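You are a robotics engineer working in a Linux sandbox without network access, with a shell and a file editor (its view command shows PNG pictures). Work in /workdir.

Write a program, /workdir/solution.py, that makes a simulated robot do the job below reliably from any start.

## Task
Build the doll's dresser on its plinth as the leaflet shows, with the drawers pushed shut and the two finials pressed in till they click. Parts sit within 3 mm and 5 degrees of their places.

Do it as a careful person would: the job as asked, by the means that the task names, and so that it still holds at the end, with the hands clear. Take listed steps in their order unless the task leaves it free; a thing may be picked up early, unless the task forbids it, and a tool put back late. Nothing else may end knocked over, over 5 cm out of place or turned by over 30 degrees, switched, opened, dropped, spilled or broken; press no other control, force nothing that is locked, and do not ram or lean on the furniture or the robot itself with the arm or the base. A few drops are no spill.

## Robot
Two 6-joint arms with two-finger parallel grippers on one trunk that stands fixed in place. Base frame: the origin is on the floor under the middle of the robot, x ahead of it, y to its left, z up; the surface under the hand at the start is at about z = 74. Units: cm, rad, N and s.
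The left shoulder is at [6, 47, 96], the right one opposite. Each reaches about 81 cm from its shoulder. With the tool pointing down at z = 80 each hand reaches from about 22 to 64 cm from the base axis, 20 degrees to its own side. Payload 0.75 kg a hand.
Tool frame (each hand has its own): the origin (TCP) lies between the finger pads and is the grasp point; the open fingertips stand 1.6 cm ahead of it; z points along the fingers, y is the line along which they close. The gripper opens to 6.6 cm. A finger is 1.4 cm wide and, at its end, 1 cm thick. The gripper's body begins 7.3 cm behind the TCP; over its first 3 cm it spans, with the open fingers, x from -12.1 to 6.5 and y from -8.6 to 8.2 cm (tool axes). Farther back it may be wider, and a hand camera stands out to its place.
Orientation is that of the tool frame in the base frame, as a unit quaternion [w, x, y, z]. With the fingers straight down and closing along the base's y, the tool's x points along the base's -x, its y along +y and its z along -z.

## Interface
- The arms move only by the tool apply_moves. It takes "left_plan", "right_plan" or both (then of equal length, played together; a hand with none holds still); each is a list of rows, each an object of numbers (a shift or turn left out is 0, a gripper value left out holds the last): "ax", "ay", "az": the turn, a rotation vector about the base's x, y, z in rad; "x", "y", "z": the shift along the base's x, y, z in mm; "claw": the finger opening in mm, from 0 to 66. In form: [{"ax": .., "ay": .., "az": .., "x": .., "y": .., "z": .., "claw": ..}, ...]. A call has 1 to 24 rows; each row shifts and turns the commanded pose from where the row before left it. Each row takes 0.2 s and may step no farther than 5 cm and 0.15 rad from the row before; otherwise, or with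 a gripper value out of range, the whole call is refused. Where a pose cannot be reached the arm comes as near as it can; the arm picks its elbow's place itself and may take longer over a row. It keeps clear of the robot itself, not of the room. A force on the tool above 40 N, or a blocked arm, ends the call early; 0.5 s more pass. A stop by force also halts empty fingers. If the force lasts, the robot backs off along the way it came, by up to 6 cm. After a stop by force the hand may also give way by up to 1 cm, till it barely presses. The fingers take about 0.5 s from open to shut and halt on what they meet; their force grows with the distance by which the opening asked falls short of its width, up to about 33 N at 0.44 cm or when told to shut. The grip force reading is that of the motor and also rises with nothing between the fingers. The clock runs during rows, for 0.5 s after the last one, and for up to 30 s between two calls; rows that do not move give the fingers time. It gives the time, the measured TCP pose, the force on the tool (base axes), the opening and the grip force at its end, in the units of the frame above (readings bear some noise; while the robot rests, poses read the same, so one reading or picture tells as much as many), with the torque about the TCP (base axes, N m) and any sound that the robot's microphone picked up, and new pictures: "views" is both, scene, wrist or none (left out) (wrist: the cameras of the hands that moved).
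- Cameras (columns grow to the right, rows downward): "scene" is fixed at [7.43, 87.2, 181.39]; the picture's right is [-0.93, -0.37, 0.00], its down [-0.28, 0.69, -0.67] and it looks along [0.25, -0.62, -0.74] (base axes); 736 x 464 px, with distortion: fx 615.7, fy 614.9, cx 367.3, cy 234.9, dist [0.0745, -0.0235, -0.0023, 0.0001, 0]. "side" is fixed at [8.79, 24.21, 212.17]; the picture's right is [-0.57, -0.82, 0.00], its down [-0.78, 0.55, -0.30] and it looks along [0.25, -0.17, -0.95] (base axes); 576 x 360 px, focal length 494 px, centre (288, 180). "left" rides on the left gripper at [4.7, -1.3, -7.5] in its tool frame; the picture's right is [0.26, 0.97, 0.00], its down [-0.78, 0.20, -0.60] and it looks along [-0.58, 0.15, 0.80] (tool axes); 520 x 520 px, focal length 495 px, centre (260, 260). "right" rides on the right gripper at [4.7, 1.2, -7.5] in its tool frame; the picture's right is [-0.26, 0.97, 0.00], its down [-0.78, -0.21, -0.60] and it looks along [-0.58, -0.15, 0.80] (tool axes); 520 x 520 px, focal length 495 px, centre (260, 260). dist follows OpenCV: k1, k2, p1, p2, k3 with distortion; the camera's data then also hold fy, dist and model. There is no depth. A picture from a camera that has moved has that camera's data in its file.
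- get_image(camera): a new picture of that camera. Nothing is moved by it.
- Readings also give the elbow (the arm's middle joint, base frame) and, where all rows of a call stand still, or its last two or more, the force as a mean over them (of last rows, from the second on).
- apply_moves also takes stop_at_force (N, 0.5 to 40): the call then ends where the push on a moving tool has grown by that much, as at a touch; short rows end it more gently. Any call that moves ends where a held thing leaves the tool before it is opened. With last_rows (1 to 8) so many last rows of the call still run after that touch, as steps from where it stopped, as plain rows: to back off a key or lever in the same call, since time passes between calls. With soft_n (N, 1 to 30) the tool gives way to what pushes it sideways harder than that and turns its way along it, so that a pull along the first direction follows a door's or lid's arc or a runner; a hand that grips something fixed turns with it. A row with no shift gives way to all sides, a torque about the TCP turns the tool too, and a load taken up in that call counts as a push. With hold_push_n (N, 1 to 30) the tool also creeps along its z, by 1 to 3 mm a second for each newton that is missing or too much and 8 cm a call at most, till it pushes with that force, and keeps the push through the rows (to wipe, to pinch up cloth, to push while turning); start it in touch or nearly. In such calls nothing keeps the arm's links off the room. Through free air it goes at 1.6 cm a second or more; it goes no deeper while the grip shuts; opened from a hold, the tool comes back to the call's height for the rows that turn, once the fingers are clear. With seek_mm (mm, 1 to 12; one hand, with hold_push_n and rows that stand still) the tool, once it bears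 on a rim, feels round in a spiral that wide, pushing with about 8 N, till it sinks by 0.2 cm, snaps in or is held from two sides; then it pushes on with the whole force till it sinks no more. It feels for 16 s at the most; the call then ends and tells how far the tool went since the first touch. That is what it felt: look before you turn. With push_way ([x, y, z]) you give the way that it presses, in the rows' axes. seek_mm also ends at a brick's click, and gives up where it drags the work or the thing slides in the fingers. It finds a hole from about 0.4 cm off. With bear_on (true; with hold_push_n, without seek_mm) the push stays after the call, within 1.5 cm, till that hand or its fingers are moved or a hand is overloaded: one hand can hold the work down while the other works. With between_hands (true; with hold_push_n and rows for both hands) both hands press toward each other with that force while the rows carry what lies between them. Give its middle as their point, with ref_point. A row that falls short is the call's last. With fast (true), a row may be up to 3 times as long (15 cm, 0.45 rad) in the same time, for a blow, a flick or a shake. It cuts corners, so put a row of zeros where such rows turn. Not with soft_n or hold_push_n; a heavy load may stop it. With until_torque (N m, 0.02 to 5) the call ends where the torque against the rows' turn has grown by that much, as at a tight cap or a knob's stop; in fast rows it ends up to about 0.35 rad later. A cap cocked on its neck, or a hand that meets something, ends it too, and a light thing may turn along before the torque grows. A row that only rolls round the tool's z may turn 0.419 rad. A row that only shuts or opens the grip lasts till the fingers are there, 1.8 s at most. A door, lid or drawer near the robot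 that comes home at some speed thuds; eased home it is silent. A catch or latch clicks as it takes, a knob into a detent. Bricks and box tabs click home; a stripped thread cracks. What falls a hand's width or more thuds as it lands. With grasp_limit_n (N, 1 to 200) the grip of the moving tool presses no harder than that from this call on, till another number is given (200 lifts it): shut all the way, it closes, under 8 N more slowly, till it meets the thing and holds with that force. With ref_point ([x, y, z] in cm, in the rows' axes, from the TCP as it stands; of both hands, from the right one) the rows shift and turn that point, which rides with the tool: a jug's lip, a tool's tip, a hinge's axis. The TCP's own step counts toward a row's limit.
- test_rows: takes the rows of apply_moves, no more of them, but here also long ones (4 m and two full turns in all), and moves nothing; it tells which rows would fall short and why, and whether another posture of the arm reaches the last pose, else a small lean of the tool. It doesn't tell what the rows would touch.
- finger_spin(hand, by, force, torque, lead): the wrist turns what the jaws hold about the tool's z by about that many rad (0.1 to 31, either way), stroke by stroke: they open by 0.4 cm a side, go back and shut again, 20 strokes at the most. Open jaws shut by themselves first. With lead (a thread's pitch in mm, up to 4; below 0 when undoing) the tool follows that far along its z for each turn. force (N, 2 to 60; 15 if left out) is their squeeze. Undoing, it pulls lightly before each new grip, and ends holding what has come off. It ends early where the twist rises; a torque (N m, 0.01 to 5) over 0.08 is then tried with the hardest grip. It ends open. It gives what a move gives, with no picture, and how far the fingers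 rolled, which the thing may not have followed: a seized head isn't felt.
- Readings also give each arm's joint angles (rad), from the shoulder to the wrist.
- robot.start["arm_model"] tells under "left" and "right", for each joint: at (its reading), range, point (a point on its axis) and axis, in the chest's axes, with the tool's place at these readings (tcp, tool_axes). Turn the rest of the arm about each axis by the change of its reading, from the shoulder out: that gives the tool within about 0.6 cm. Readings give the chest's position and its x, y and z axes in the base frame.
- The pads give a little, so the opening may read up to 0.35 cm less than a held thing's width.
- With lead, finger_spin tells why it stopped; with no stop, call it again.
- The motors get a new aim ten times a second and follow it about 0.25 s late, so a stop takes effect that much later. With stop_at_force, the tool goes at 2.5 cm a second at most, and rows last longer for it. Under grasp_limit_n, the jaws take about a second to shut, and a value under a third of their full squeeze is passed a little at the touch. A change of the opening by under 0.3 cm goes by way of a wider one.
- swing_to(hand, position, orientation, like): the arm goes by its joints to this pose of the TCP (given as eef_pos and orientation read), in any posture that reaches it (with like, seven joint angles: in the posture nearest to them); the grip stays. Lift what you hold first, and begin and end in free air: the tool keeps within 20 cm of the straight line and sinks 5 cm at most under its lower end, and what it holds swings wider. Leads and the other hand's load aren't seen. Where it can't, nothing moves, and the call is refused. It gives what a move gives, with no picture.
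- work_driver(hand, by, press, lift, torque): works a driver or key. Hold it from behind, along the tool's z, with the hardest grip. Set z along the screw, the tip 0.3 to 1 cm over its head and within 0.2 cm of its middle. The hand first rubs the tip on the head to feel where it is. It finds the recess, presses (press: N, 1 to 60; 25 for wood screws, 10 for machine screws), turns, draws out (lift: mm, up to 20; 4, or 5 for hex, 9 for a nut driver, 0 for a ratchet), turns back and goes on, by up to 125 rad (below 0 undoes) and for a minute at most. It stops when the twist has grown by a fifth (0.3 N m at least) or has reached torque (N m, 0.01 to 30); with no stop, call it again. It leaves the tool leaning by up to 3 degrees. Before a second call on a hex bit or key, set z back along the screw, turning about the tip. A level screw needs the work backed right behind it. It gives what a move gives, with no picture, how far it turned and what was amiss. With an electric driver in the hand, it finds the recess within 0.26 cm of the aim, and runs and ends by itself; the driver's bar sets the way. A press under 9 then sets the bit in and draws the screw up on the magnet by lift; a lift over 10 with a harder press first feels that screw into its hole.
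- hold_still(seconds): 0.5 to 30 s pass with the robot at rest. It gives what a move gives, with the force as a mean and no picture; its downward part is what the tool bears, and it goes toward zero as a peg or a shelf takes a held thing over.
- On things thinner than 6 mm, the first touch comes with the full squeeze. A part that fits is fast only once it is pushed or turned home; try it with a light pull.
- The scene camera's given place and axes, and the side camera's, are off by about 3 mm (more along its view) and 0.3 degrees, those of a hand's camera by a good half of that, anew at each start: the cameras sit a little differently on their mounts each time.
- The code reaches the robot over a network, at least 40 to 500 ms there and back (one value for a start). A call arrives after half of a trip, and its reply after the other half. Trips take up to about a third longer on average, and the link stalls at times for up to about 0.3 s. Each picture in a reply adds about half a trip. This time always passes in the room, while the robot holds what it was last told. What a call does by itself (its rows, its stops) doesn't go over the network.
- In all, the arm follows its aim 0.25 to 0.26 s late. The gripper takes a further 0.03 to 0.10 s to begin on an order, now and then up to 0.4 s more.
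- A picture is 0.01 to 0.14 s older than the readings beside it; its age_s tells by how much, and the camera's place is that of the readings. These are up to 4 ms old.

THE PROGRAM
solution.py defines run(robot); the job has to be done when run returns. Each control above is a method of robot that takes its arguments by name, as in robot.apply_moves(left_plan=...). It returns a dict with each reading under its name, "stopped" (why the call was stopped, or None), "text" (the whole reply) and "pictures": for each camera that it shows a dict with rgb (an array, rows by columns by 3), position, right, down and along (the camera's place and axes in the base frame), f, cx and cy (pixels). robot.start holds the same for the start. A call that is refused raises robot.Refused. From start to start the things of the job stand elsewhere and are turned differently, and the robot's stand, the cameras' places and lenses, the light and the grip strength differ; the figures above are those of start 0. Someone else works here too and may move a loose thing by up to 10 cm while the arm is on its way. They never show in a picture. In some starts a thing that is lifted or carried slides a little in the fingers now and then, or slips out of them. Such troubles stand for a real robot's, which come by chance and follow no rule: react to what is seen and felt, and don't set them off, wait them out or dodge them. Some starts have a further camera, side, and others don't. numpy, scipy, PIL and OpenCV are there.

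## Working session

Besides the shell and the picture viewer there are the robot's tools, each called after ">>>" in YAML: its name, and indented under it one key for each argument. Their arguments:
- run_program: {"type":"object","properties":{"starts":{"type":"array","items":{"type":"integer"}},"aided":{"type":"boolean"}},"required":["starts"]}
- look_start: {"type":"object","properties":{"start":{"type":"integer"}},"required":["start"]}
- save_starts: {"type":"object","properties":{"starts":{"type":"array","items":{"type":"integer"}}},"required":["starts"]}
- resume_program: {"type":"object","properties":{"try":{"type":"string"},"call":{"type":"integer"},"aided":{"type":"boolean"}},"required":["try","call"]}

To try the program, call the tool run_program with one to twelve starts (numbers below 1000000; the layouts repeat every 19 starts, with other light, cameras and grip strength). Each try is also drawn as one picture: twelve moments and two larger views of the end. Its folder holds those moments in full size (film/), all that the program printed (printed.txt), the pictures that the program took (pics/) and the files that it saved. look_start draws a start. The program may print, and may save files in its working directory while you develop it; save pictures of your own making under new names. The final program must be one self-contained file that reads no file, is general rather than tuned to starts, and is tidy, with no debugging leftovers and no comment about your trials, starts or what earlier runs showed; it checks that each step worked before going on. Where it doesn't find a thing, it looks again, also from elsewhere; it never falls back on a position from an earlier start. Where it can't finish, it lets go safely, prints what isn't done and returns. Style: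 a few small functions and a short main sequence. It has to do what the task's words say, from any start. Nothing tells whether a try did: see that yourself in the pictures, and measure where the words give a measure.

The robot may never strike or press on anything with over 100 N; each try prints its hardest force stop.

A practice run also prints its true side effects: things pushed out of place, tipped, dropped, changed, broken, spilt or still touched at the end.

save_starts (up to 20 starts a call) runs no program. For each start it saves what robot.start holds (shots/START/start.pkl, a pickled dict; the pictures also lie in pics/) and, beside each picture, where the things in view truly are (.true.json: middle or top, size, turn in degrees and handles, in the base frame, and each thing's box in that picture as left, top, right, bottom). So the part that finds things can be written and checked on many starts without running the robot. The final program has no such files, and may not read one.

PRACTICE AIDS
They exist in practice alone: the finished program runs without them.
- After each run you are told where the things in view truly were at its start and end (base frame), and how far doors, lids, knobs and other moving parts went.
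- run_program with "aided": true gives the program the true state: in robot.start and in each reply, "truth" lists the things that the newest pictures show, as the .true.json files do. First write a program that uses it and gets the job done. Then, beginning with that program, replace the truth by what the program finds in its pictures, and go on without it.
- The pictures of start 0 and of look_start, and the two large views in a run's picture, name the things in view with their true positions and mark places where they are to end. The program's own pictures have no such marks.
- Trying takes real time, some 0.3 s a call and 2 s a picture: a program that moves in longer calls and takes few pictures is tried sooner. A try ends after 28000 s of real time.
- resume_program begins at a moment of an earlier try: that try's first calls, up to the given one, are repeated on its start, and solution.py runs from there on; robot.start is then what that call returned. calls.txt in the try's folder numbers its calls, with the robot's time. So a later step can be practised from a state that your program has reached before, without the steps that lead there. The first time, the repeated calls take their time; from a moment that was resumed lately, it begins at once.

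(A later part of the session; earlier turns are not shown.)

```bash
cd /workdir && cat src/d_arm.py src/e_vision.py
```

```text
# ---------------------------------------------------------------- arms

UPPER_ARM, FOREARM, HAND = np.array([5.955, 0, 30]), 30, 19.98
JOINT_RANGE = np.array([(-2.9, -1.7, .45, -2.9, .25, -2.9), (2.9, 1.22, 2.75, 2.9, 1.95, 2.9)])
JOINT_STOPS = JOINT_RANGE + np.outer((-1, 1), (.1, .025, .1, .1, .1, .1))
STIFFNESS = np.array([5000, 26500, 22000, 1000, 4300, 900])
SAG_BY_LEVER = np.array([0, 1.85, 1.5, 9, 5.5, 0]) * 1e-4
FRICTION = np.array([5.3, 3.3, 4, 1.3, 1.2, 3.6]) * 1e-3
DRIFT = spread(.004, .006, .006, .012, .012, .012, .1, .1, .1)
OPEN = 6.6


class Arm:
    """error: what to add to the six joint readings and to the shoulder's place to get the true ones.
    order: the joint angles last asked for, from which the soft joints rest off by sag, friction and trim.
    trim: what is learnt from the misses, in a lasting part and one for the present posture."""

    def __init__(self, robot, name, kit):
        start, self.robot, self.name, self.kit = robot.start, robot, name, kit
        self.sign = -1 if name == "left" else 1
        self.base = inv(kit) @ shift(*start["chest position"]) @ shift(6, -47 * self.sign)
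        self.error = self.home = np.zeros(9)
        self.doubt = spread(.015, .015, .02, .05, .05, .05, .6, .6, .6)
        self.order, self.trim = None, np.zeros((2, 6))
        self.read(start)
        mount = inv(kit @ self.where) @ camera_pose(start["pictures"][name])
        self.camera = Thing("camera", mount, spread(.15, .15, .2, .003, .003, .003), self)

    def read(self, reply):
        """Takes in the coarse joint readings, refined by the finer one of the tool's place."""
        coarse = np.delete(reply[self.name + "_joint angles"], 2)
        axes, places, T = self.chain(coarse)
        off = place(inv(self.kit), reply[self.name + "_eef_pos"]) + self.error[6:] - T[:3, 3]
        self.reading = coarse + np.linalg.pinv(np.cross(axes, T[:3, 3] - places).T) @ off
        self.opening = reply[self.name + "_opening"]
        self.where = self.tool(self.angles)

    @property
    def calibrated(self):
        return self.camera.pose is not self.camera.home

    @property
    def angles(self):
        return self.reading + self.error[:6]

    def chain(self, q):
        """The axes and places of the six joints at the angles q, and the tool's pose."""
        R, at = self.base[:3, :3], self.base[:3, 3] + self.error[6:] + np.zeros(np.shape(q)[:-1] + (3,))
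        axes, places = [], []
        links = (0 * Z, UPPER_ARM, FOREARM * Z, 0 * Z, 0 * Z, HAND * Z)
        for j, (axis, link) in enumerate(zip((self.sign * Z, Y, Y, self.sign * Z, Y, self.sign * Z), links)):
            R = R @ rotation(axis, q[..., j])
            axes.append(R @ axis)
            places.append(at)
            at = at + R @ link
        return np.stack(axes, -2), np.stack(places, -2), pose(at, R)

    def tool(self, q):
        return self.chain(q)[2]

    def solve(self, T):
        """The joint angles that bring the tool to T; not numbers where there are none."""
        T = inv(shift(*self.error[6:]) @ self.base) @ T
        x, y, z = np.moveaxis(T[..., :3, 3] - HAND * T[..., :3, 2], -1, 0)
        upper, kink = norm(UPPER_ARM), np.arctan2(UPPER_ARM[0], UPPER_ARM[2])
        bend = np.arccos(np.clip((x * x + y * y + z * z - upper ** 2 - FOREARM ** 2) / (2 * upper * FOREARM), -1, 1))
        waist = np.arctan2(y, x)
        lean = np.arctan2(np.hypot(x, y), z) - np.arctan2(FOREARM * np.sin(bend), upper + FOREARM * np.cos(bend))
        W = rotation(Y, -lean - bend) @ rotation(Z, -waist) @ T[..., :3, :3]
        q = np.stack([self.sign * waist, lean - kink, bend + kink, self.sign * np.arctan2(W[..., 1, 2], W[..., 0, 2]),
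                      np.arccos(np.clip(W[..., 2, 2], -1, 1)), self.sign * np.arctan2(W[..., 2, 1], -W[..., 2, 0])], -1)
        return np.where(((q > JOINT_STOPS[0]) & (q < JOINT_STOPS[1])).all(-1, keepdims=True), q, np.nan)

    def twists(self):
        """How the tool shifts and turns with each of the nine errors."""
        axes, places, T = self.chain(self.angles)
        return np.c_[np.c_[np.cross(axes, T[:3, 3] - places), axes].T, np.eye(6, 3)]

    def from_home(self):
        return self.error - self.home

    def nudge(self, step):
        self.error = self.error + step
        self.where = self.tool(self.angles)

    def parts(self):
        """What the cameras may see of this hand."""
        fingers = [Thing((name, side), shift(y=side * self.opening / 2), holder=self)
                   for name in ("fingertip", "finger") for side in (-1, 1)]
        return fingers + [Thing("hand", np.eye(4), holder=self)]

    def sag(self, q):
        """How far the arm's weight turns each joint from its order."""
        axes, places, T = self.chain(q)
        hand = T[..., None, :3, :] @ (-.8, 0, -10, 1) - places
        forearm, upper_arm = [(places[..., [j], :] - places) * (np.arange(6) < j)[:, None] for j in (3, 2)]
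        return SAG_BY_LEVER * (np.cross(1.1 * hand + forearm + upper_arm, -Z) * axes).sum(-1)

    def at_ease(self):
        """The order under which the joints stay where they are and push nowhere."""
        return self.reading - self.sag(self.angles) - self.trim.sum(0)

    def get_in_step(self):
        """Makes the standing order known again, as it is not at the start or after a stop."""
        if self.order is None:
            order = self.at_ease()
            T = self.kit @ shift(*-self.error[6:]) @ self.tool(order)
            try:
                self.read(self.robot.swing_to(
                    hand=self.name, position=T[:3, 3].tolist(), like=np.insert(order, 2, 0).tolist(),
                    orientation=np.roll(Rotation.from_matrix(T[:3, :3]).as_quat(), 1).tolist()))
                self.order = order
            except self.robot.Refused:
                self.order = self.reading

    def rows(self, orders):
        """The rows of apply_moves that lead from the standing order through these."""
        poses, rows = self.kit @ self.tool(np.vstack([self.order, orders])), []
        for A, B in zip(poses, poses[1:]):
            step = step_to(A, B)
            count = int(max(norm(step[:3]) / 4.9, norm(step[3:]) / .145)) + 1
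            row = step * (10, 10, 10, 1, 1, 1) / count
            rows += [dict(zip(("x", "y", "z", "ax", "ay", "az"), row.tolist()))] * count
        return rows

    def send(self, orders, opening=None, wait=1):
        """Fingers that are to close do so at once, fingers that are to open only at the end."""
        self.get_in_step()
        rows = self.rows(orders) + [{"x": 0}] * wait
        if opening is not None:
            first = 0 if opening < self.opening else len(rows) - wait - 1
            rows[first:] = [dict(row, claw=10 * opening) for row in rows[first:]]
        for part in np.array_split(rows, (len(rows) + 23) // 24):
            before, self.order = self.reading, None
            reply = self.robot.apply_moves(**{self.name + "_plan": list(part)})
            self.read(reply)
            self.doubt = self.doubt + DRIFT * norm((self.reading - before) * (1, 1, 1, .5, .5, .5))
            if reply["stopped"] or "out of reach" in reply["text"]:
                raise Mishap(f"the {self.name} arm stopped: {reply['stopped'] or 'out of reach'}")
        self.order = orders[-1]
        return reply

    def follow(self, path, force=None, opening=None):
        """Moves through true joint angles, a row each, leading each joint by its friction.
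        With a force, it ends pushing so; without, it is in free air and learns its trim."""
        path, rows = np.vstack([self.angles, path]), np.arange(len(path))
        heading = np.clip((path[np.minimum(rows + 3, len(rows))] - path[np.maximum(rows - 4, 0)]) / .002, -1, 1)
        sag = self.sag(path[1:])
        self.trim[1] *= np.exp(-norm(path[-1] - path[0]) / .4)
        orders = path[1:] - self.error[:6] - sag - self.trim.sum(0) + (FRICTION + .4 * abs(sag)) * heading
        if force is not None:
            orders += (rows[:, None] + 1) / len(rows) * (force @ self.twists()[:3, :6]) / STIFFNESS
        reply = self.send(orders, opening)
        if force is None:
            miss = np.clip(self.angles - path[-1], -.012, .012)
            self.trim = self.trim + [.1 * miss * (abs(heading[-1]) == 1), .4 * miss]
        return reply

    def line(self, pace, T, *onward):
        """The joint path of a straight move to T, in rows of about pace, and of a row to each onward pose."""
        step = step_to(self.where, T)
        count = int(max(norm(step[:3]), 12 * norm(step[3:])) / pace) + 2
        path = self.solve(np.array([moved(self.where, step * share) for share in eased(count)] + [*onward]))
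        if not (abs(np.diff(np.vstack([self.angles, path]), axis=0)) < .5).all():
            raise Mishap(f"the {self.name} arm cannot go straight there")
        return path

    def go(self, T):
        self.follow(self.line(.7, T))

    def slide(self, T, force=0 * Z):
        """Moves slowly and straight while in touch with something."""
        return self.follow(self.line(.3, T), force)

    def run_up(self, T, way, within, opening=None):
        """Comes to T along way, and again till the readings show the tool on that line."""
        for attempt in range(5):
            self.follow(self.line(.5, *[shift(*-way * back) @ T for back in (.65, .45, .25, .1, 0)]), opening=opening)
            miss, opening = step_to(self.where, T), None
            if norm(np.r_[np.cross(miss[:3], way), 4 * miss[3:]]) < within * (1 + attempt / 5):
                return

    def grip(self, opening):
        self.send([self.at_ease()], opening, wait=4)


def eased(count):
    share = np.arange(1, count + 1) / count
    return share - np.sin(2 * np.pi * share) / (2 * np.pi) * .5


# ---------------------------------------------------------------- seeing

Drawing = collections.namedtuple("Drawing", "near face colours normals owners hidden")
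Edges = collections.namedtuple("Edges", "owner point normal tints contrast clarity width")
HUE_FIRST = np.eye(3) - .6 / 3


def camera_pose(picture):
    axes = Rotation.from_matrix(np.array([picture[k] for k in ("right", "down", "along")]).T)
    return pose(picture["position"], axes.as_matrix())


class View:
    """A picture without distortion, and the camera (a Thing) that took it."""

    def __init__(self, picture, camera):
        self.rgb, self.camera, self.f = picture["rgb"], camera, picture["f"]
        self.centre = np.array([picture["cx"], picture["cy"]]) - .5
        if "dist" in picture:
            lens = [np.array([(self.f, 0, self.centre[0]), (0, fy, self.centre[1]), (0, 0, 1)])
                    for fy in (picture["fy"], self.f)]
            self.rgb = cv2.undistort(self.rgb, lens[0], np.array(picture["dist"]), None, lens[1])
        self.size = np.array(self.rgb.shape[1::-1])

    def halved(self):
        rgb = cv2.resize(self.rgb, None, fx=.5, fy=.5, interpolation=cv2.INTER_AREA)
        return View(dict(rgb=rgb, f=self.f / 2, **dict(zip(("cx", "cy"), (self.centre + .5) / 2))), self.camera)

    def pixels(self, local):
        return local[..., :2] / local[..., 2:] * self.f + self.centre

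    def project(self, points):
        return self.pixels(place(inv(self.camera.where), points))

    def on_plane(self, pixel, height):
        """Where the ray through a pixel meets a level plane."""
        C = self.camera.where
        ray = C[:3, :3] @ np.append((pixel - self.centre) / self.f, 1)
        return C[:3, 3] + ray * (height - C[2, 3]) / ray[2]


def before_lens(corners, nearest=1.5):
    if corners[:, 2].min() > nearest:
        return corners
    kept = []
    for a, b in zip(corners, np.roll(corners, -1, 0)):
        kept += [a] if a[2] > nearest else []
        kept += [a + (b - a) * (nearest - a[2]) / (b[2] - a[2])] if (a[2] > nearest) != (b[2] > nearest) else []
    return np.reshape(kept, (-1, 3))


def draw(view, things):
    """Which face each pixel should show (0: none), its inverse depth, and where the robot is in the way."""
    near, face = np.zeros(view.size[::-1], np.float32), np.zeros(view.size[::-1], np.int32)
    u, v = [((np.arange(n) - c) / view.f).astype(np.float32) for n, c in zip(view.size, view.centre)]
    colours, facing, owners = [np.full((1, 3), np.nan)], [np.zeros((1, 3))], [-1]
    for index, thing in enumerate(things):
        shape, M = thing.shape, inv(view.camera.where) @ thing.where
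        normals, first = shape.normals @ M[:3, :3].T, len(owners)
        offsets = (normals * place(M, shape.anchors)).sum(1)
        colours.append(shape.colours * (.6 + .4 * shape.normals @ thing.where[2, :3]).clip(.35)[:, None])
        facing.append(normals)
        owners += [index] * len(normals)
        corners = place(M, shape.starts)
        if (corners[:, :2] > corners[:, 2:] * (u[-1], v[-1])).all(0).any() or \
                (corners[:, :2] < corners[:, 2:] * (u[0], v[0])).all(0).any():
            continue
        for i in np.flatnonzero(offsets < -1e-6):
            rings = [view.pixels(r) for r in (before_lens(place(M, r)) for r in shape.rings[i]) if len(r) > 2]
            if not rings:
                continue
            (x0, y0), (x1, y1) = np.clip([rings[0].min(0), rings[0].max(0) + 2], 0, view.size).astype(int)
            if x1 > x0 and y1 > y0:
                outline = [np.round((r - (x0, y0)) * 16).astype(np.int32) for r in rings]
                inside = cv2.fillPoly(np.zeros((y1 - y0, x1 - x0), np.uint8), outline, 1, shift=4)
                a, b, c = (normals[i] / offsets[i]).astype(np.float32)
                plane = a * u[x0:x1] + (b * v[y0:y1, None] + c)
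                front = (inside > 0) & (plane > near[y0:y1, x0:x1])
                near[y0:y1, x0:x1][front], face[y0:y1, x0:x1][front] = plane[front], first + i
    owners = np.array(owners)
    robot = np.array([is_robot(thing) for thing in things] + [False])[owners][face]
    hidden = cv2.dilate(robot.astype(np.uint8), np.ones((11, 11))) > 0
    return Drawing(near, face, np.vstack(colours), np.vstack(facing), owners, hidden)


def is_robot(thing):
    return thing.holder is not None and thing.doubt is None


def tint(rgb):
    """Colour without brightness, as two numbers."""
    r, g, b = np.moveaxis(np.log(np.float32(rgb) + 12), -1, 0)
    return np.stack([r - g, (r + g) / 2 - b], -1)


def edge_samples(view, shape, M):
    """Points along the edges of a shape that stands at M before the camera, about 5 pixels apart,
    with the number of the edge that each lies on."""
    ends = [view.pixels(np.maximum(place(M, end), (-np.inf, -np.inf, 5))) for end in (shape.starts, shape.ends)]
    counts = np.clip(norm(ends[1] - ends[0], axis=1) / 5 + .6, 0, 150).astype(int)
    edge = np.repeat(np.arange(len(counts)), counts)
    share = (np.arange(len(edge)) - np.repeat(np.cumsum(counts) - counts, counts) + .5) / counts[edge]
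    return shape.starts[edge] + share[:, None] * (shape.ends - shape.starts)[edge], edge


def visible_edges(view, things):
    """Points on the things' edges that the view should show, with the colours on their two sides.
    Inside corners are left out, as shadows blur them."""
    drawing, found = draw(view, things), []
    for index, thing in enumerate(things):
        if is_robot(thing) or thing.name == "table":
            continue
        shape, M = thing.shape, inv(view.camera.where) @ thing.where
        points, edge = edge_samples(view, shape, M)
        local = place(M, points)
        at = view.pixels(np.maximum(local, (-np.inf, -np.inf, 1)))
        keep = (local[:, 2] > 2) & (at > 5).all(1) & (at < view.size - 6).all(1)
        points, edge, local, at = points[keep], edge[keep], local[keep], at[keep]
        along = unit(shape.ends - shape.starts)[edge] @ M[:3, :3].T
        normal = unit(view.pixels(local + .01 * along) - at)[:, ::-1] * (-1, 1)
        far_in, inner, outer, far_out = [tuple(np.round(at + d * normal).astype(int).T[::-1])
                                         for d in (-2.5, -1.5, 1.5, 2.7)]
        own, beyond = shape.face_of[edge] + np.argmax(drawing.owners == index), drawing.face[outer]
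        keep = (drawing.face[far_in] == own) & (drawing.face[inner] == own) & ~drawing.hidden[inner]
        keep &= (beyond != own) & (beyond == drawing.face[far_out]) & (drawing.near[outer] * (local[:, 2] - .25) < 1)
        parallel = (drawing.normals[own] * drawing.normals[beyond]).sum(1) > .8
        keep &= ~parallel | (drawing.near[outer] * (local[:, 2] + .4) < 1) \
            | (norm(unit(drawing.colours[own]) - unit(drawing.colours[beyond]), axis=1) > .03)
        rays = np.c_[(np.transpose(far_out[::-1]) - view.centre) / view.f, np.ones(len(own))]
        proud = ((rays - drawing.near[far_out][:, None] * local) * drawing.normals[own]).sum(1)
        keep &= proud < 1e-5 + .1 * parallel * drawing.near[far_out]
        found.append([a[keep] for a in (np.full(len(edge), index), points, at, normal, np.c_[own, beyond])])
    owner, points, at, normals, faces = map(np.concatenate, zip(*found))
    across = at[:, None, None] + np.multiply.outer((-1, 1), np.arange(3, 20))[..., None] * normals[:, None, None]
    across = np.clip(np.round(across).astype(int), 0, view.size - 1)
    widths = 3 + np.cumprod(drawing.face[across[..., 1], across[..., 0]] == faces[..., None], 2).sum(2).min(1)
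    rays = unit(np.c_[(at - view.centre) / view.f, np.ones(len(at))])
    glancing = (drawing.normals[faces] * rays[:, None]).sum(2, keepdims=True) > -.15
    sides = np.where(glancing, np.nan, drawing.colours[faces])
    cast = (tint(view.rgb[::4, ::4]) - tint(drawing.colours)[drawing.face[::4, ::4]])[~drawing.hidden[::4, ::4]]
    tints = tint(sides) + np.nanmedian(np.vstack([cast, (0, 0)]), axis=0).clip(-.15, .15)
    contrast = np.nan_to_num(np.log((sides[:, 1] + 12) / (sides[:, 0] + 12))) @ HUE_FIRST
    hued = norm(tints[:, 0] - tints[:, 1], axis=1) > .2
    clarity = np.where(hued, 1, np.clip(2 * norm(contrast, axis=1), .12, .6))
    return Edges(owner, points, normals, tints, contrast, clarity, np.where(hued, np.inf, widths))


def edge_points(things, edges):
    poses = np.array([thing.where for thing in things])[edges.owner]
    return (poses[:, :3, :3] @ edges.point[..., None])[..., 0] + poses[:, :3, 3]


def match(view, things, edges, radius):
    """For each edge point the best fitting edge of the picture within radius pixels, and its strength."""
    if not len(edges.owner):
        return np.zeros((0, 2)), np.zeros(0)
    at, steps = view.project(edge_points(things, edges)), np.arange(-radius - 2.5, radius + 2.51, .5)
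    grid = np.float32(at[:, None] + steps[:, None] * edges.normal[:, None])
    smooth = cv2.GaussianBlur(np.float32(view.rgb), (0, 0), max(.7, radius / 10))
    colours = cv2.remap(smooth, grid, None, cv2.INTER_LINEAR, borderMode=cv2.BORDER_REPLICATE)
    change = (colours[:, 2:] - colours[:, :-2])[:, 3:-3]
    likeness = (unit(change / (colours[:, 4:-4] + 12) @ HUE_FIRST) * unit(edges.contrast)[:, None]).sum(2)
    clarity = edges.clarity[:, None]
    strength = norm(change, axis=2) * (clarity * np.maximum(likeness, 0) ** 2 + .3 * (1 - clarity))
    tints = tint(colours)
    leeway = .07 + .2 * np.square(edges.tints).sum(2)
    off_colour = sum(np.nan_to_num(np.square(side - edges.tints[:, [k]]).sum(2) / leeway[:, [k]])
                     for k, side in enumerate((tints[:, :-10], tints[:, 10:])))
    before, here, after, offsets = strength[:, :-2], strength[:, 1:-1], strength[:, 2:], steps[5:-5]
    trust = np.maximum(np.exp(-off_colour), .1) * np.clip((here - 2) / 20, 0, 1.5)
    merit = ((here >= before) & (here > after)) * trust * np.exp(-(offsets / radius) ** 2)
    best = np.arange(len(at)), merit.argmax(1)
    between = .25 * (before - after)[best] / np.minimum((before + after - 2 * here)[best], -1e-6)
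    offset = offsets[best[1]] + np.clip(between, -.5, .5)
    return at + offset[:, None] * edges.normal, (merit[best] > 0) * (edges.width >= radius) * np.minimum(trust[best], 1)


def misses_and_slopes(view, things, edges, targets, free):
    """How far in pixels each edge point lies off its match, and how that changes with each free number."""
    points, C = edge_points(things, edges), view.camera.where
    local = place(inv(C), points)
    miss = ((targets - view.pixels(local)) * edges.normal).sum(1)
    slope = np.c_[edges.normal, -(edges.normal * local[:, :2]).sum(1) / local[:, 2]] * view.f / local[:, 2:] @ C[:3, :3].T
    columns = []
    for body in free:
        carries = np.array([body in (thing, thing.holder) for thing in things], float)[edges.owner]
        carries -= body in (view.camera, view.camera.holder)
        columns.append(carries[:, None] * np.c_[slope, np.cross(points - body.where[:3, 3], slope)] @ body.twists())
    return miss, np.hstack(columns)


def fit(views, things, free, rounds=((14, 9), (6, 4), (3,))):
    """Moves the free arms, cameras and things, within their doubts, till their edges lie on the pictures'.
    Gives the doubts that remain."""
    prior, cuts = block_diag(*[inv(body.doubt) for body in free]), np.cumsum([len(body.doubt) for body in free])
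    for radii in rounds:
        outlines = [visible_edges(view, things) for view in views]
        for radius in radii:
            matches = [match(view, things, edges, radius) for view, edges in zip(views, outlines)]
            for _ in range(3):
                weight, pull = prior.copy(), -prior @ np.concatenate([body.from_home() for body in free])
                tally = np.zeros((2, len(things)))
                for view, edges, (targets, strength) in zip(views, outlines, matches):
                    miss, slopes = misses_and_slopes(view, things, edges, targets, free)
                    weighted = slopes.T * (strength / (1 + (miss / (radius / 5)) ** 2) / max(2, radius / 3) ** 2)
                    weight, pull = weight + weighted @ slopes, pull + weighted @ miss
                    hits = (abs(miss) < 1.3) & (strength > .05)
                    tally += [np.bincount(edges.owner, edges.clarity * counted, len(things)) for counted in (1, hits)]
                for body, step in zip(free, np.split(np.linalg.solve(weight, pull), cuts)):
                    body.nudge(step)
    for thing, counts in zip(things, tally.T):
        thing.edges_in_view, thing.edges_found = counts
    doubts = inv(weight)
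    return [doubts[end - len(body.doubt):end, end - len(body.doubt):end] for body, end in zip(free, cuts)]


def rough_aim(view, things, body):
    """The step of body, which carries the camera, that best lays a blurred drawing on the picture."""
    def detail(rgb):
        small = np.log(cv2.resize(rgb.astype(np.float32), None, fx=.5, fy=.5, interpolation=cv2.INTER_AREA) + 20)
        return cv2.GaussianBlur(small, (0, 0), .8) - cv2.GaussianBlur(small, (0, 0), 4)

    half, C = view.halved(), view.camera.where
    drawing = draw(half, things)
    riding = np.array([thing.holder is body for thing in things] + [False])[drawing.owners][drawing.face]
    usable = cv2.erode(np.uint8(~(drawing.hidden | riding))[::2, ::2], np.ones((5, 5)))[..., None]
    expected = detail(np.nan_to_num(drawing.colours, nan=150)[drawing.face]) * usable
    actual = cv2.copyMakeBorder(detail(half.rgb) * usable, *[20] * 4, cv2.BORDER_CONSTANT)
    twists, ahead = body.twists(), C[:3, 3] + 30 * C[:3, 2] - body.where[:3, 3]
    slide = C[:3, :2].T @ (twists[:3] + np.cross(twists[3:].T, ahead).T) * -view.f / 4 / 30
    slopes = np.vstack([slide, np.degrees(C[:3, 2] @ twists[3:])])
    doubt = slopes @ body.doubt @ slopes.T + np.eye(3) * .3
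    shifts, options = np.moveaxis(np.mgrid[-20:21, -20:21][::-1], 0, -1), []
    for roll in np.linspace(-2.4, 2.4, 9) * np.sqrt(doubt[2, 2]):
        rolled = cv2.warpAffine(expected, cv2.getRotationMatrix2D(tuple(half.centre / 2), roll, 1), expected.shape[1::-1])
        change = np.dstack([shifts, np.full(shifts.shape[:2], roll)])
        merit = cv2.matchTemplate(actual, rolled, cv2.TM_CCORR) * np.exp(-(change @ inv(doubt) * change).sum(2) / 80)
        options.append((merit.max(), *change.reshape(-1, 3)[merit.argmax()]))
    return body.doubt @ slopes.T @ inv(doubt) @ max(options)[1:]
```

```bash
cd /workdir && cat src/f_cell.py src/g_room.py
```

```text
# ---------------------------------------------------------------- finding things

RESTS = [turn(X, a) for a in (0, 180, 90, -90)] + [turn(Y, a) for a in (90, -90)]


def resting_poses(shape, yaw_step):
    """The ways in which a part can lie on the mat, at the origin."""
    for rest in RESTS:
        corners = place(rest, shape.starts)
        height = -corners[:, 2].min()
        foot = np.ptp(corners[corners[:, 2] < .05 - height], axis=0)
        if foot[:2].max() > height and (foot[:2].min() > height or np.ptp(corners[:, 2]) < 1.5):
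            yield from (shift(z=height) @ turn(Z, yaw) @ rest for yaw in range(0, 360, yaw_step))


def on_mat(point, margin=0):
    return (abs(point[..., :2] - (-6, 0)) < np.add((15, 34), margin)).all()


class Misfit:
    """Where a view shows other colours than the known things should give, and what would explain that."""

    def __init__(self, view, things):
        self.view = view.halved()
        self.drawing = draw(self.view, things)
        self.actual, expected = tint(self.view.rgb), tint(self.drawing.colours)[self.drawing.face]
        self.usable = (self.drawing.face > 0) & ~self.drawing.hidden
        for name in ("mat", "table"):
            ground = self.usable & np.isin(self.drawing.owners[self.drawing.face], [i for i, t in enumerate(things) if t.name == name])
            if ground.sum() > 2000:
                expected[ground] += np.median((self.actual - expected)[ground], axis=0).clip(-.25, .25)
        self.error = np.where(self.usable, np.minimum(np.square(self.actual - expected).sum(2), .25), 0)

    def spots(self):
        """The middles of the patches on or near the mat that are not explained, the largest first."""
        patches = cv2.morphologyEx(np.uint8(self.error > .06), cv2.MORPH_OPEN, np.ones((4, 4)))
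        _, _, stats, middles = cv2.connectedComponentsWithStats(patches)
        return [middles[i] for i in np.argsort(-stats[1:, 4]) + 1
                if stats[i, 4] > 40 and on_mat(self.view.on_plane(middles[i], 0), (2, 12))]

    def best_near(self, name, T, reach):
        """How much a part explains at best when slid from T by up to reach pixels, and its pose then."""
        drawing = draw(self.view, [Thing(name, T)])
        shown = np.uint8((drawing.face > 0) & ((drawing.near > .9 * self.drawing.near) | self.drawing.hidden))
        x, y, width, height = cv2.boundingRect(shown)
        if not width:
            return 0, T
        tints, gain = np.round(tint(drawing.colours)[drawing.face[y:y + height, x:x + width]] * 3), 0
        shown, window = shown[y:y + height, x:x + width] > 0, np.s_[y:y + height + 2 * reach, x:x + width + 2 * reach]
        for kind in np.unique(tints[shown], axis=0):
            mask = shown & (tints == kind).all(2)
            colour = tint(drawing.colours)[drawing.face[y:y + height, x:x + width][mask]].mean(0)
            after = np.minimum(np.square(self.actual - colour).sum(2) * .5, .25) * self.usable
            gain = gain + cv2.matchTemplate(np.pad(np.float32(self.error - after), reach)[window], np.float32(mask), cv2.TM_CCORR)
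        pixel = self.view.project(T[:3, 3]) + np.array(np.unravel_index(gain.argmax(), gain.shape))[::-1] - reach
        return gain.max(), pose(self.view.on_plane(pixel, T[2, 3]), T[:3, :3])


def find_kit(picture):
    """The kit's frame in the robot's, from the green mat and what is fixed on it, or None."""
    given, height = camera_pose(picture), 76.5
    view = View(picture, Thing("camera", given))
    grid = np.moveaxis(np.mgrid[0:110:.5, -80:80:.5, height:height + 1][..., 0], 0, -1)
    from_above = cv2.remap(view.rgb, np.float32(view.project(grid)), None, cv2.INTER_LINEAR)
    redness, yellowness = np.moveaxis(tint(from_above), -1, 0)
    green = np.float32((redness < -.12) & (yellowness > -.12) & (from_above[..., 1] > 35))
    outline, options = np.moveaxis(np.mgrid[-42:42:.5, -42:42:.5, 0:1][..., 0], 0, -1), []
    for yaw in range(-45, 46):
        beyond = (abs(place(shift(6) @ turn(Z, -yaw), outline.reshape(-1, 3))[:, :2]) - (15, 34)).max(1)
        fits = cv2.matchTemplate(green, np.float32((beyond < 0) - 1. * ((beyond > 0) & (beyond < 3))).reshape(168, 168), cv2.TM_CCORR)
        options.append((fits.max(), yaw, *np.unravel_index(fits.argmax(), fits.shape)))
    _, yaw, row, column = max(options)
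    view.camera.expect(inv(shift(*grid[row + 84, column + 84]) @ turn(Z, yaw)) @ given, spread(2, 2, 2, .01, .01, .03))
    things = [Thing(name, np.eye(4)) for name in ("mat", "table")] + [Thing(name, shift(*at)) for name, *at in HOLDERS]
    fit([view], things, [view.camera], ((8, 6), (4, 3), (3,)))
    kit = given @ inv(view.camera.pose)
    if sum(thing.edges_found - .4 * thing.edges_in_view for thing in things) > 0:
        return pose(kit[:3, 3], rotation(Z, np.arctan2(kit[1, 0], kit[0, 0])))


class Cell:
    """The arms and all that is known to be around them."""

    def __init__(self, robot, kit):
        self.robot, self.setbacks, self.views = robot, 0, []
        self.arms = [Arm(robot, name, kit) for name in ("left", "right")]
        self.fixtures = [Thing(name, np.eye(4)) for name in ("mat", "table")]
        self.keep_off = [Thing("platform", inv(kit)), Thing("leaflet", shift(11, 0, -1.8) @ turn(Y, 30))]
        self.parts = [Thing(name, shift(*at), IN_HOLDER) for name, *at in HOLDERS]
        self.parts[0].goal, self.parts[0].doubt = self.parts[0].pose, IN_PLACE

    @property
    def lost(self):
        return sorted(KIT - collections.Counter(part.name for part in self.parts))

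    @property
    def held(self):
        return [part for part in self.parts if part.holder]

    @property
    def open_steps(self):
        return [step for step in STEPS if not self.built(step)]

    def built(self, step):
        return next((part for part in self.parts if np.array_equal(part.goal, step.goal)), None)

    def other(self, arm):
        return self.arms[arm is self.arms[0]]

    def load(self, arm):
        return next((part for part in self.parts if part.holder is arm), None)

    def scenery(self, but=None):
        return self.fixtures + [part for part in self.parts if part is not but] + [p for arm in self.arms for p in arm.parts()]

    def obstacles(self, but=None):
        return self.fixtures + self.keep_off + [part for part in self.parts if part is not but and not part.holder]

    def photo(self, arm):
        return View(self.robot.get_image(camera=arm.name)["pictures"][arm.name], arm.camera)

    def look(self, *arms):
        """Corrects the arms and the parts by new pictures of these arms' cameras."""
        self.study([self.photo(arm) for arm in arms])

    def study(self, views):
        self.views = views
        for view in views:
            view.camera.holder.nudge(rough_aim(view, self.scenery(), view.camera.holder))
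        for arm, doubt in zip(self.arms, fit(views, self.scenery(), self.arms + self.parts)):
            arm.home, arm.doubt = arm.error, doubt + .02 * DRIFT
        for view in views:
            self.tell_colours(view)

    def tell_colours(self, view):
        """Names each loose drawer by the colour that its front has shown so far."""
        things, (redness, yellowness) = self.scenery(), np.moveaxis(tint(view.rgb), -1, 0)
        drawing, votes = draw(view, things), np.int8(redness > .55) - (yellowness < -.3)
        for index, part in enumerate(things):
            if part.name in DRAWERS and part.goal is None and part.seen:
                front = np.flatnonzero(drawing.owners == index)[:6]
                part.redness += votes[np.isin(drawing.face, front) & ~drawing.hidden].sum()
                part.name = DRAWERS[int(part.redness < 0)] if abs(part.redness) > 20 else part.name

    def calibrate(self, view):
        """Finds how a hand's camera sits on its mount, by the fingertips in its picture."""
        fingers = view.camera.holder.parts()
        fingers[0].doubt = fingers[1].doubt = IN_PLACE
        view.camera.doubt, = fit([view], fingers, [view.camera], ((16, 10), (6, 4), (3,)))

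    def fitting(self, views, candidates, but=None):
        """Those candidates whose edges can be laid on the pictures', the best first."""
        for part in candidates:
            fit(views, self.scenery(but) + [part], [part], ((10, 6), (4, 3)))
        return sorted([part for part in candidates if part.clearly_seen], key=lambda part: -part.merit)

    def resting_at(self, view, spot, height):
        """Where a point lies that is seen at a spot and is so high above the dresser, the mat or the table."""
        for part in sorted([part for part in self.parts if part.goal is not None], key=lambda part: -part.goal[2, 3]):
            at = view.on_plane(spot, part.goal[2, 3] + part.shape.high[2] + height)
            if part.shape.high[2] < 1 and (abs(at - part.goal[:3, 3]) < part.shape.high)[:2].all():
                return at
        at = view.on_plane(spot, height)
        return at if on_mat(at) else view.on_plane(spot, height - 1.8)

    def identify(self, view, misfit, spot):
        """The lost part that explains a spot of the picture, in its holder, in the dresser or lying anyhow."""
        berths = [(name, shift(*at)) for name, *at in HOLDERS] + [(step.name, step.goal) for step in STEPS]
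        for upright in (True, False):
            options = [(*misfit.best_near(name, T, 1), name) for name, T in berths if name in self.lost]
            for name in self.lost:
                for T in [T for T in resting_poses(SHAPES[name], 20) if (T[2, 2] > .9) == upright]:
                    T = pose(self.resting_at(misfit.view, spot, T[2, 3]), T[:3, :3])
                    options.append((*misfit.best_near(name, T, 20), name))
            options.sort(key=lambda option: -option[0])
            candidates = [Thing(name, T, ON_MAT) for gain, T, name in options[:5] if gain > 5]
            found = [(misfit.best_near(part.name, part.pose, 1)[0], part) for part in self.fitting([view], candidates)
                     if not any(part.overlaps(known) for known in self.parts)]
            gain, part = max(found, key=lambda pair: pair[0], default=(0, None))
            if gain > 5:
                return part

    def search(self, view):
        """Looks in one picture for the lost parts."""
        tried = []
        while self.lost and len(tried) < 6:
            misfit = Misfit(view, self.scenery())
            spots = [spot for spot in misfit.spots() if all(norm(spot - old) > 12 for old in tried)]
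            if not spots:
                return
            tried.append(spots[0])
            part = self.identify(view, misfit, spots[0])
            if part:
                part.home = part.pose
                self.parts.append(part)
                self.tell_colours(view)

    def seek(self, parts):
        """Takes parts for lost, and looks for them in the last pictures."""
        self.parts = [part for part in self.parts if part not in parts]
        for view in self.views if parts else ():
            self.search(view)

# ---------------------------------------------------------------- keeping clear

BODY_BALLS = np.array([*[(-.4, y, -8.6, 2.9) for y in (-6, -3, 0, 3, 6)], (-9, 0, -11.3, 4), (-5, 0, -11.5, 2.6),
                       (-1, 0, -12, 3.8), (0, 0, -16, 3.8), (0, 0, -20, 4)])
FINGER_BALLS = np.array([(.3, .25, 1, .8), (.15, .85, -.7, 1.3), (-.1, 1.5, -3.1, 2.2), (-.2, 1.7, -5.6, 2.7)])
FINGER_POINTS = np.vstack([np.linspace(*finger_ring(z)[pair], 3 + 2 * (z < 0)) for pair in ([0, 1], [2, 3])
                           for z in (1.64, 1.25, .8, .3, -.2, -.75, -1.3, -1.9, -2.5, -3.2, -4, -4.8)])


def on_both_fingers(rows, opening):
    """Points or balls of one finger, for both fingers at each opening."""
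    half = np.asarray(opening, float)[..., None, None] / 2 * np.eye(rows.shape[1])[1]
    return np.concatenate([rows + half, (rows + half) * (1, -1, 1, 1)[:rows.shape[1]]], -2)


def hand_balls(arm, T, opening, fingers=FINGER_BALLS):
    """The middles and radii of balls that cover the hand at each tool pose."""
    body = np.vstack([BODY_BALLS, (5.3, 1.4 * arm.sign, -8.2, 1.5)])
    balls = np.concatenate([np.broadcast_to(body, (len(T), *body.shape)),
                            on_both_fingers(fingers, np.broadcast_to(opening, len(T)))], 1)
    return place(T, balls[..., :3]), balls[0, :, 3]


def link_balls(places):
    shoulder, elbow, wrist = places[:, 1], places[:, 2], places[:, 4]
    balls = [shoulder + k * (elbow - shoulder) for k in (.35, .55, .8, 1)] + [elbow + k * (wrist - elbow) for k in np.arange(1, 7) / 7]
    return np.stack(balls, 1), np.array([6] * 4 + [4.5] * 6)


def arm_balls(arm, q, opening, **fingers):
    _, places, T = arm.chain(np.reshape(q, (-1, 6)))
    (hand, hand_radii), (links, link_radii) = hand_balls(arm, T, opening, **fingers), link_balls(places)
    return np.concatenate([hand, links], 1), np.r_[hand_radii, link_radii]


def ball_gaps(first, second):
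    """The gap between each set of balls of the first and each of the second."""
    (a, a_radii), (b, b_radii) = first, second
    flat_a, flat_b = np.float32(a.reshape(-1, 3)), np.float32(b.reshape(-1, 3))
    squares = np.square(flat_a).sum(1)[:, None] + np.square(flat_b).sum(1) - 2 * flat_a @ flat_b.T
    distances = np.sqrt(np.maximum(squares, 0)).reshape(*a.shape[:2], *b.shape[:2])
    return ((distances - np.float32(b_radii)).min(3) - a_radii[:, None]).min(1)


def room(points, radii, things, far=3):
    """For each set of balls, the gap to the nearest of the things' boxes."""
    radii, flat = np.broadcast_to(radii, points.shape[:2]).ravel(), np.float32(points.reshape(-1, 3))
    gaps, axes = np.full(len(flat), float(far)), flat.T.copy()
    for thing in things:
        corners, near = place(thing.where, thing.shape.starts), np.arange(len(flat))
        for axis in (2, 1, 0):
            near = near[abs(axes[axis, near] - (corners[:, axis].max() + corners[:, axis].min()) / 2)
                        < np.ptp(corners[:, axis]) / 2 + far + radii[near]]
        local = place(inv(thing.where), flat[near]).T.copy()
        for box in thing.shape.boxes if len(near) else ():
            out = abs(local - box.mean(1)[:, None]) - np.diff(box) / 2
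            distance = np.sqrt(np.square(np.maximum(out, 0)).sum(0)) + np.minimum(out.max(0), 0)
            gaps[near] = np.minimum(gaps[near], distance - radii[near])
    return gaps.reshape(points.shape[:2]).min(1)


FINE_FINGERS = np.vstack([np.c_[FINGER_POINTS, np.zeros(len(FINGER_POINTS))], FINGER_BALLS[-1:]])


def room_for_arm(arm, q, opening, things):
    """The gap between the arm and the things, or the arm's own links, at each posture."""
    if not len(q):
        return np.zeros(0)
    points, radii = arm_balls(arm, q, opening, fingers=FINE_FINGERS)
    hand, links = points[:, :len(BODY_BALLS) + 1], points[:, -10:-3]
    own = norm(hand[:, :, None] - links[:, None], axis=3) - radii[:hand.shape[1], None] - radii[-10:-3]
    return np.minimum(room(points, radii, things), own.min((1, 2)) + 1)


def strain(q):
    """What a posture costs for being near the joints' limits."""
    margin = np.minimum(q - JOINT_RANGE[0], JOINT_RANGE[1] - q)
    return np.where(margin > 0, 8 * np.square(np.maximum(.35 - margin, 0)), np.inf).sum(-1)


def tightness(gap, least=.03, enough=.6):
    return np.where(gap < least, np.inf, 2 * np.square(np.maximum(1 - gap / enough, 0)))


def way_through(cell, arm, goal, opening):
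    """Joint waypoints from where the arm is to goal that keep clear of everything, or None."""
    load, other, opening = cell.load(arm), cell.other(arm), 0 if opening == 0 else arm.opening
    things = cell.obstacles() + [part for part in cell.parts if part.holder is other]
    in_the_way = arm_balls(other, other.angles, other.opening)

    def gaps(q):
        found = np.minimum(room_for_arm(arm, q, opening, things), ball_gaps(arm_balls(arm, q, opening), in_the_way)[:, 0] - .7)
        return np.minimum(found, room(place(arm.tool(q) @ load.pose, load.shape.points), 0, things)) if load else found

    if not ball_gaps(arm_balls(arm, goal, opening), in_the_way).item() > .7:
        return None
    ends = np.array([arm.angles, goal])
    end_gaps, end_places = np.minimum(gaps(ends), 2), arm.tool(ends)[:, :3, 3]

    def clear(q):
        from_ends = norm(arm.tool(q)[:, None, :3, 3] - end_places, axis=2)
        return gaps(q) > np.minimum((end_gaps - .25 + .2 * from_ends).min(1), 2)

    def sweep(a, b):
        return abs(a - b) @ (55, 55, 40, 15, 20, 8)

    lifts = [shift(-back, 0, up) for back in (0, 4, 10) for up in (0, 3, 7, 13, 20)][1:]
    near = [arm.solve(np.array([lift @ T for lift in lifts] + [T @ shift(z=-k) for k in (3, 7)])) for T in arm.tool(ends)]
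    raised = [np.r_[q[0], lean, bend, q[3:]] for q in ends for lean in (.3, -.1, -.5) for bend in (1.2, 1.6)]
    anywhere = ends[0] + dice.random((80, 1)) * (ends[1] - ends[0]) + dice.normal((0, -.25, .1, 0, 0, 0), .25, (80, 6))
    nodes = np.vstack(near + [raised, anywhere])
    nodes = nodes[np.isfinite(strain(nodes))]
    nodes = np.vstack([ends, nodes[clear(nodes)]])
    lengths, failures, checked = sweep(nodes[:, None], nodes) + 6, np.zeros(len(nodes)), set()
    for _ in range(150):
        before = dijkstra(lengths + (lengths > 0) * failures ** 2, indices=1, return_predecessors=True)[1]
        if before[0] < 0:
            break
        route = [0]
        while route[-1] != 1:
            route.append(before[route[-1]])
        for a, b in set(zip(route, route[1:])) - checked:
            if not clear(np.linspace(nodes[a], nodes[b], int(lengths[a, b] / 1.3))).all():
                lengths[a, b] = lengths[b, a] = 0
                failures[[a, b]] += 1
                break
            checked.add((a, b))
        else:
            return nodes[route]


def travel(cell, arm, goal, opening=None):
    """Takes an arm through free air to the joint angles goal."""
    waypoints = way_through(cell, arm, goal, opening)
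    if waypoints is None:
        raise Mishap(f"no free way for the {arm.name} arm")
    pace, path = (2.2, .09) if cell.load(arm) else (3.5, .12), []
    for a, b in zip(waypoints, waypoints[1:]):
        poses = arm.tool(np.linspace(a, b, 9))
        length = sum(abs(step_to(A, B)) for A, B in zip(poses, poses[1:]))
        count = int(1.4 * max(norm(length[:3]) / pace[0], norm(length[3:]) / pace[1], abs(b - a).max() / .2)) + 2
        path += [a + share * (b - a) for share in eased(count)] + [b]
    arm.follow(path, opening=opening)


RESTING = np.array([.3, -.35, 1.9, 0, 1.5, .3])


def go_to_work(cell, arm, poses, opening=None):
    """Takes an arm to the first of the poses in which it will work; an idle other arm makes room first."""
    other, postures = cell.other(arm), arm.solve(np.array(poses))
    if not np.isfinite(postures).all():
        raise Mishap(f"that is out of the {arm.name} arm's reach")
    gap = ball_gaps(arm_balls(arm, postures, OPEN), arm_balls(other, other.angles, OPEN)).min()
    if not cell.load(other) and (gap < 4 or way_through(cell, arm, postures[0], opening) is None):
        travel(cell, other, RESTING)
    travel(cell, arm, postures[0], opening)


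def viewpoint(cell, arm, target, from_side, distances, beside=None):
    """Joint angles from which the arm's camera sees target past the balls beside, preferably from from_side."""
    choices = np.array(list(itertools.product(range(0, 360, 15), range(10, 90, 12), range(0, 360, 45), distances)))
    bearing, rise, roll, distance = choices.T
    cameras = shift(*target) @ turn(Z, bearing) @ turn(Y, 90 + rise) @ turn(Z, roll) @ pose(-distance[:, None] * Z)
    q = arm.solve(cameras @ inv(arm.camera.pose))
    cost = strain(q) + distance / 8 + 2 * norm(cameras[:, :3, 2] + unit(from_side), axis=1) + .3 * abs(np.nan_to_num(q) - arm.angles).sum(1)
    best = np.argsort(cost)[:400]
    best = best[np.isfinite(cost[best])]
    cost = cost[best] + tightness(room_for_arm(arm, q[best], OPEN, cell.obstacles()), 2, 3)
    if beside and len(best):
        cost += tightness(ball_gaps(arm_balls(arm, q[best], OPEN), beside).min(1), 2.5, 6)
        marks = target + 2.5 * np.vstack([0 * Z, np.eye(3), -np.eye(3), 2 * Y, -2 * Y])
        rays = marks[:, None] + np.linspace(.05, .9, 12)[:, None] * (cameras[best, None, None, :3, 3] - marks[:, None])
        blocked = ball_gaps((rays.reshape(-1, 12, 3), np.zeros(12)), (beside[0][:1], beside[1])) < 0
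        cost += 4 * blocked.reshape(len(best), -1).mean(1)
    if not np.isfinite(cost).any():
        raise Mishap(f"no view for the {arm.name} camera")
    return q[best[cost.argmin()]]
```

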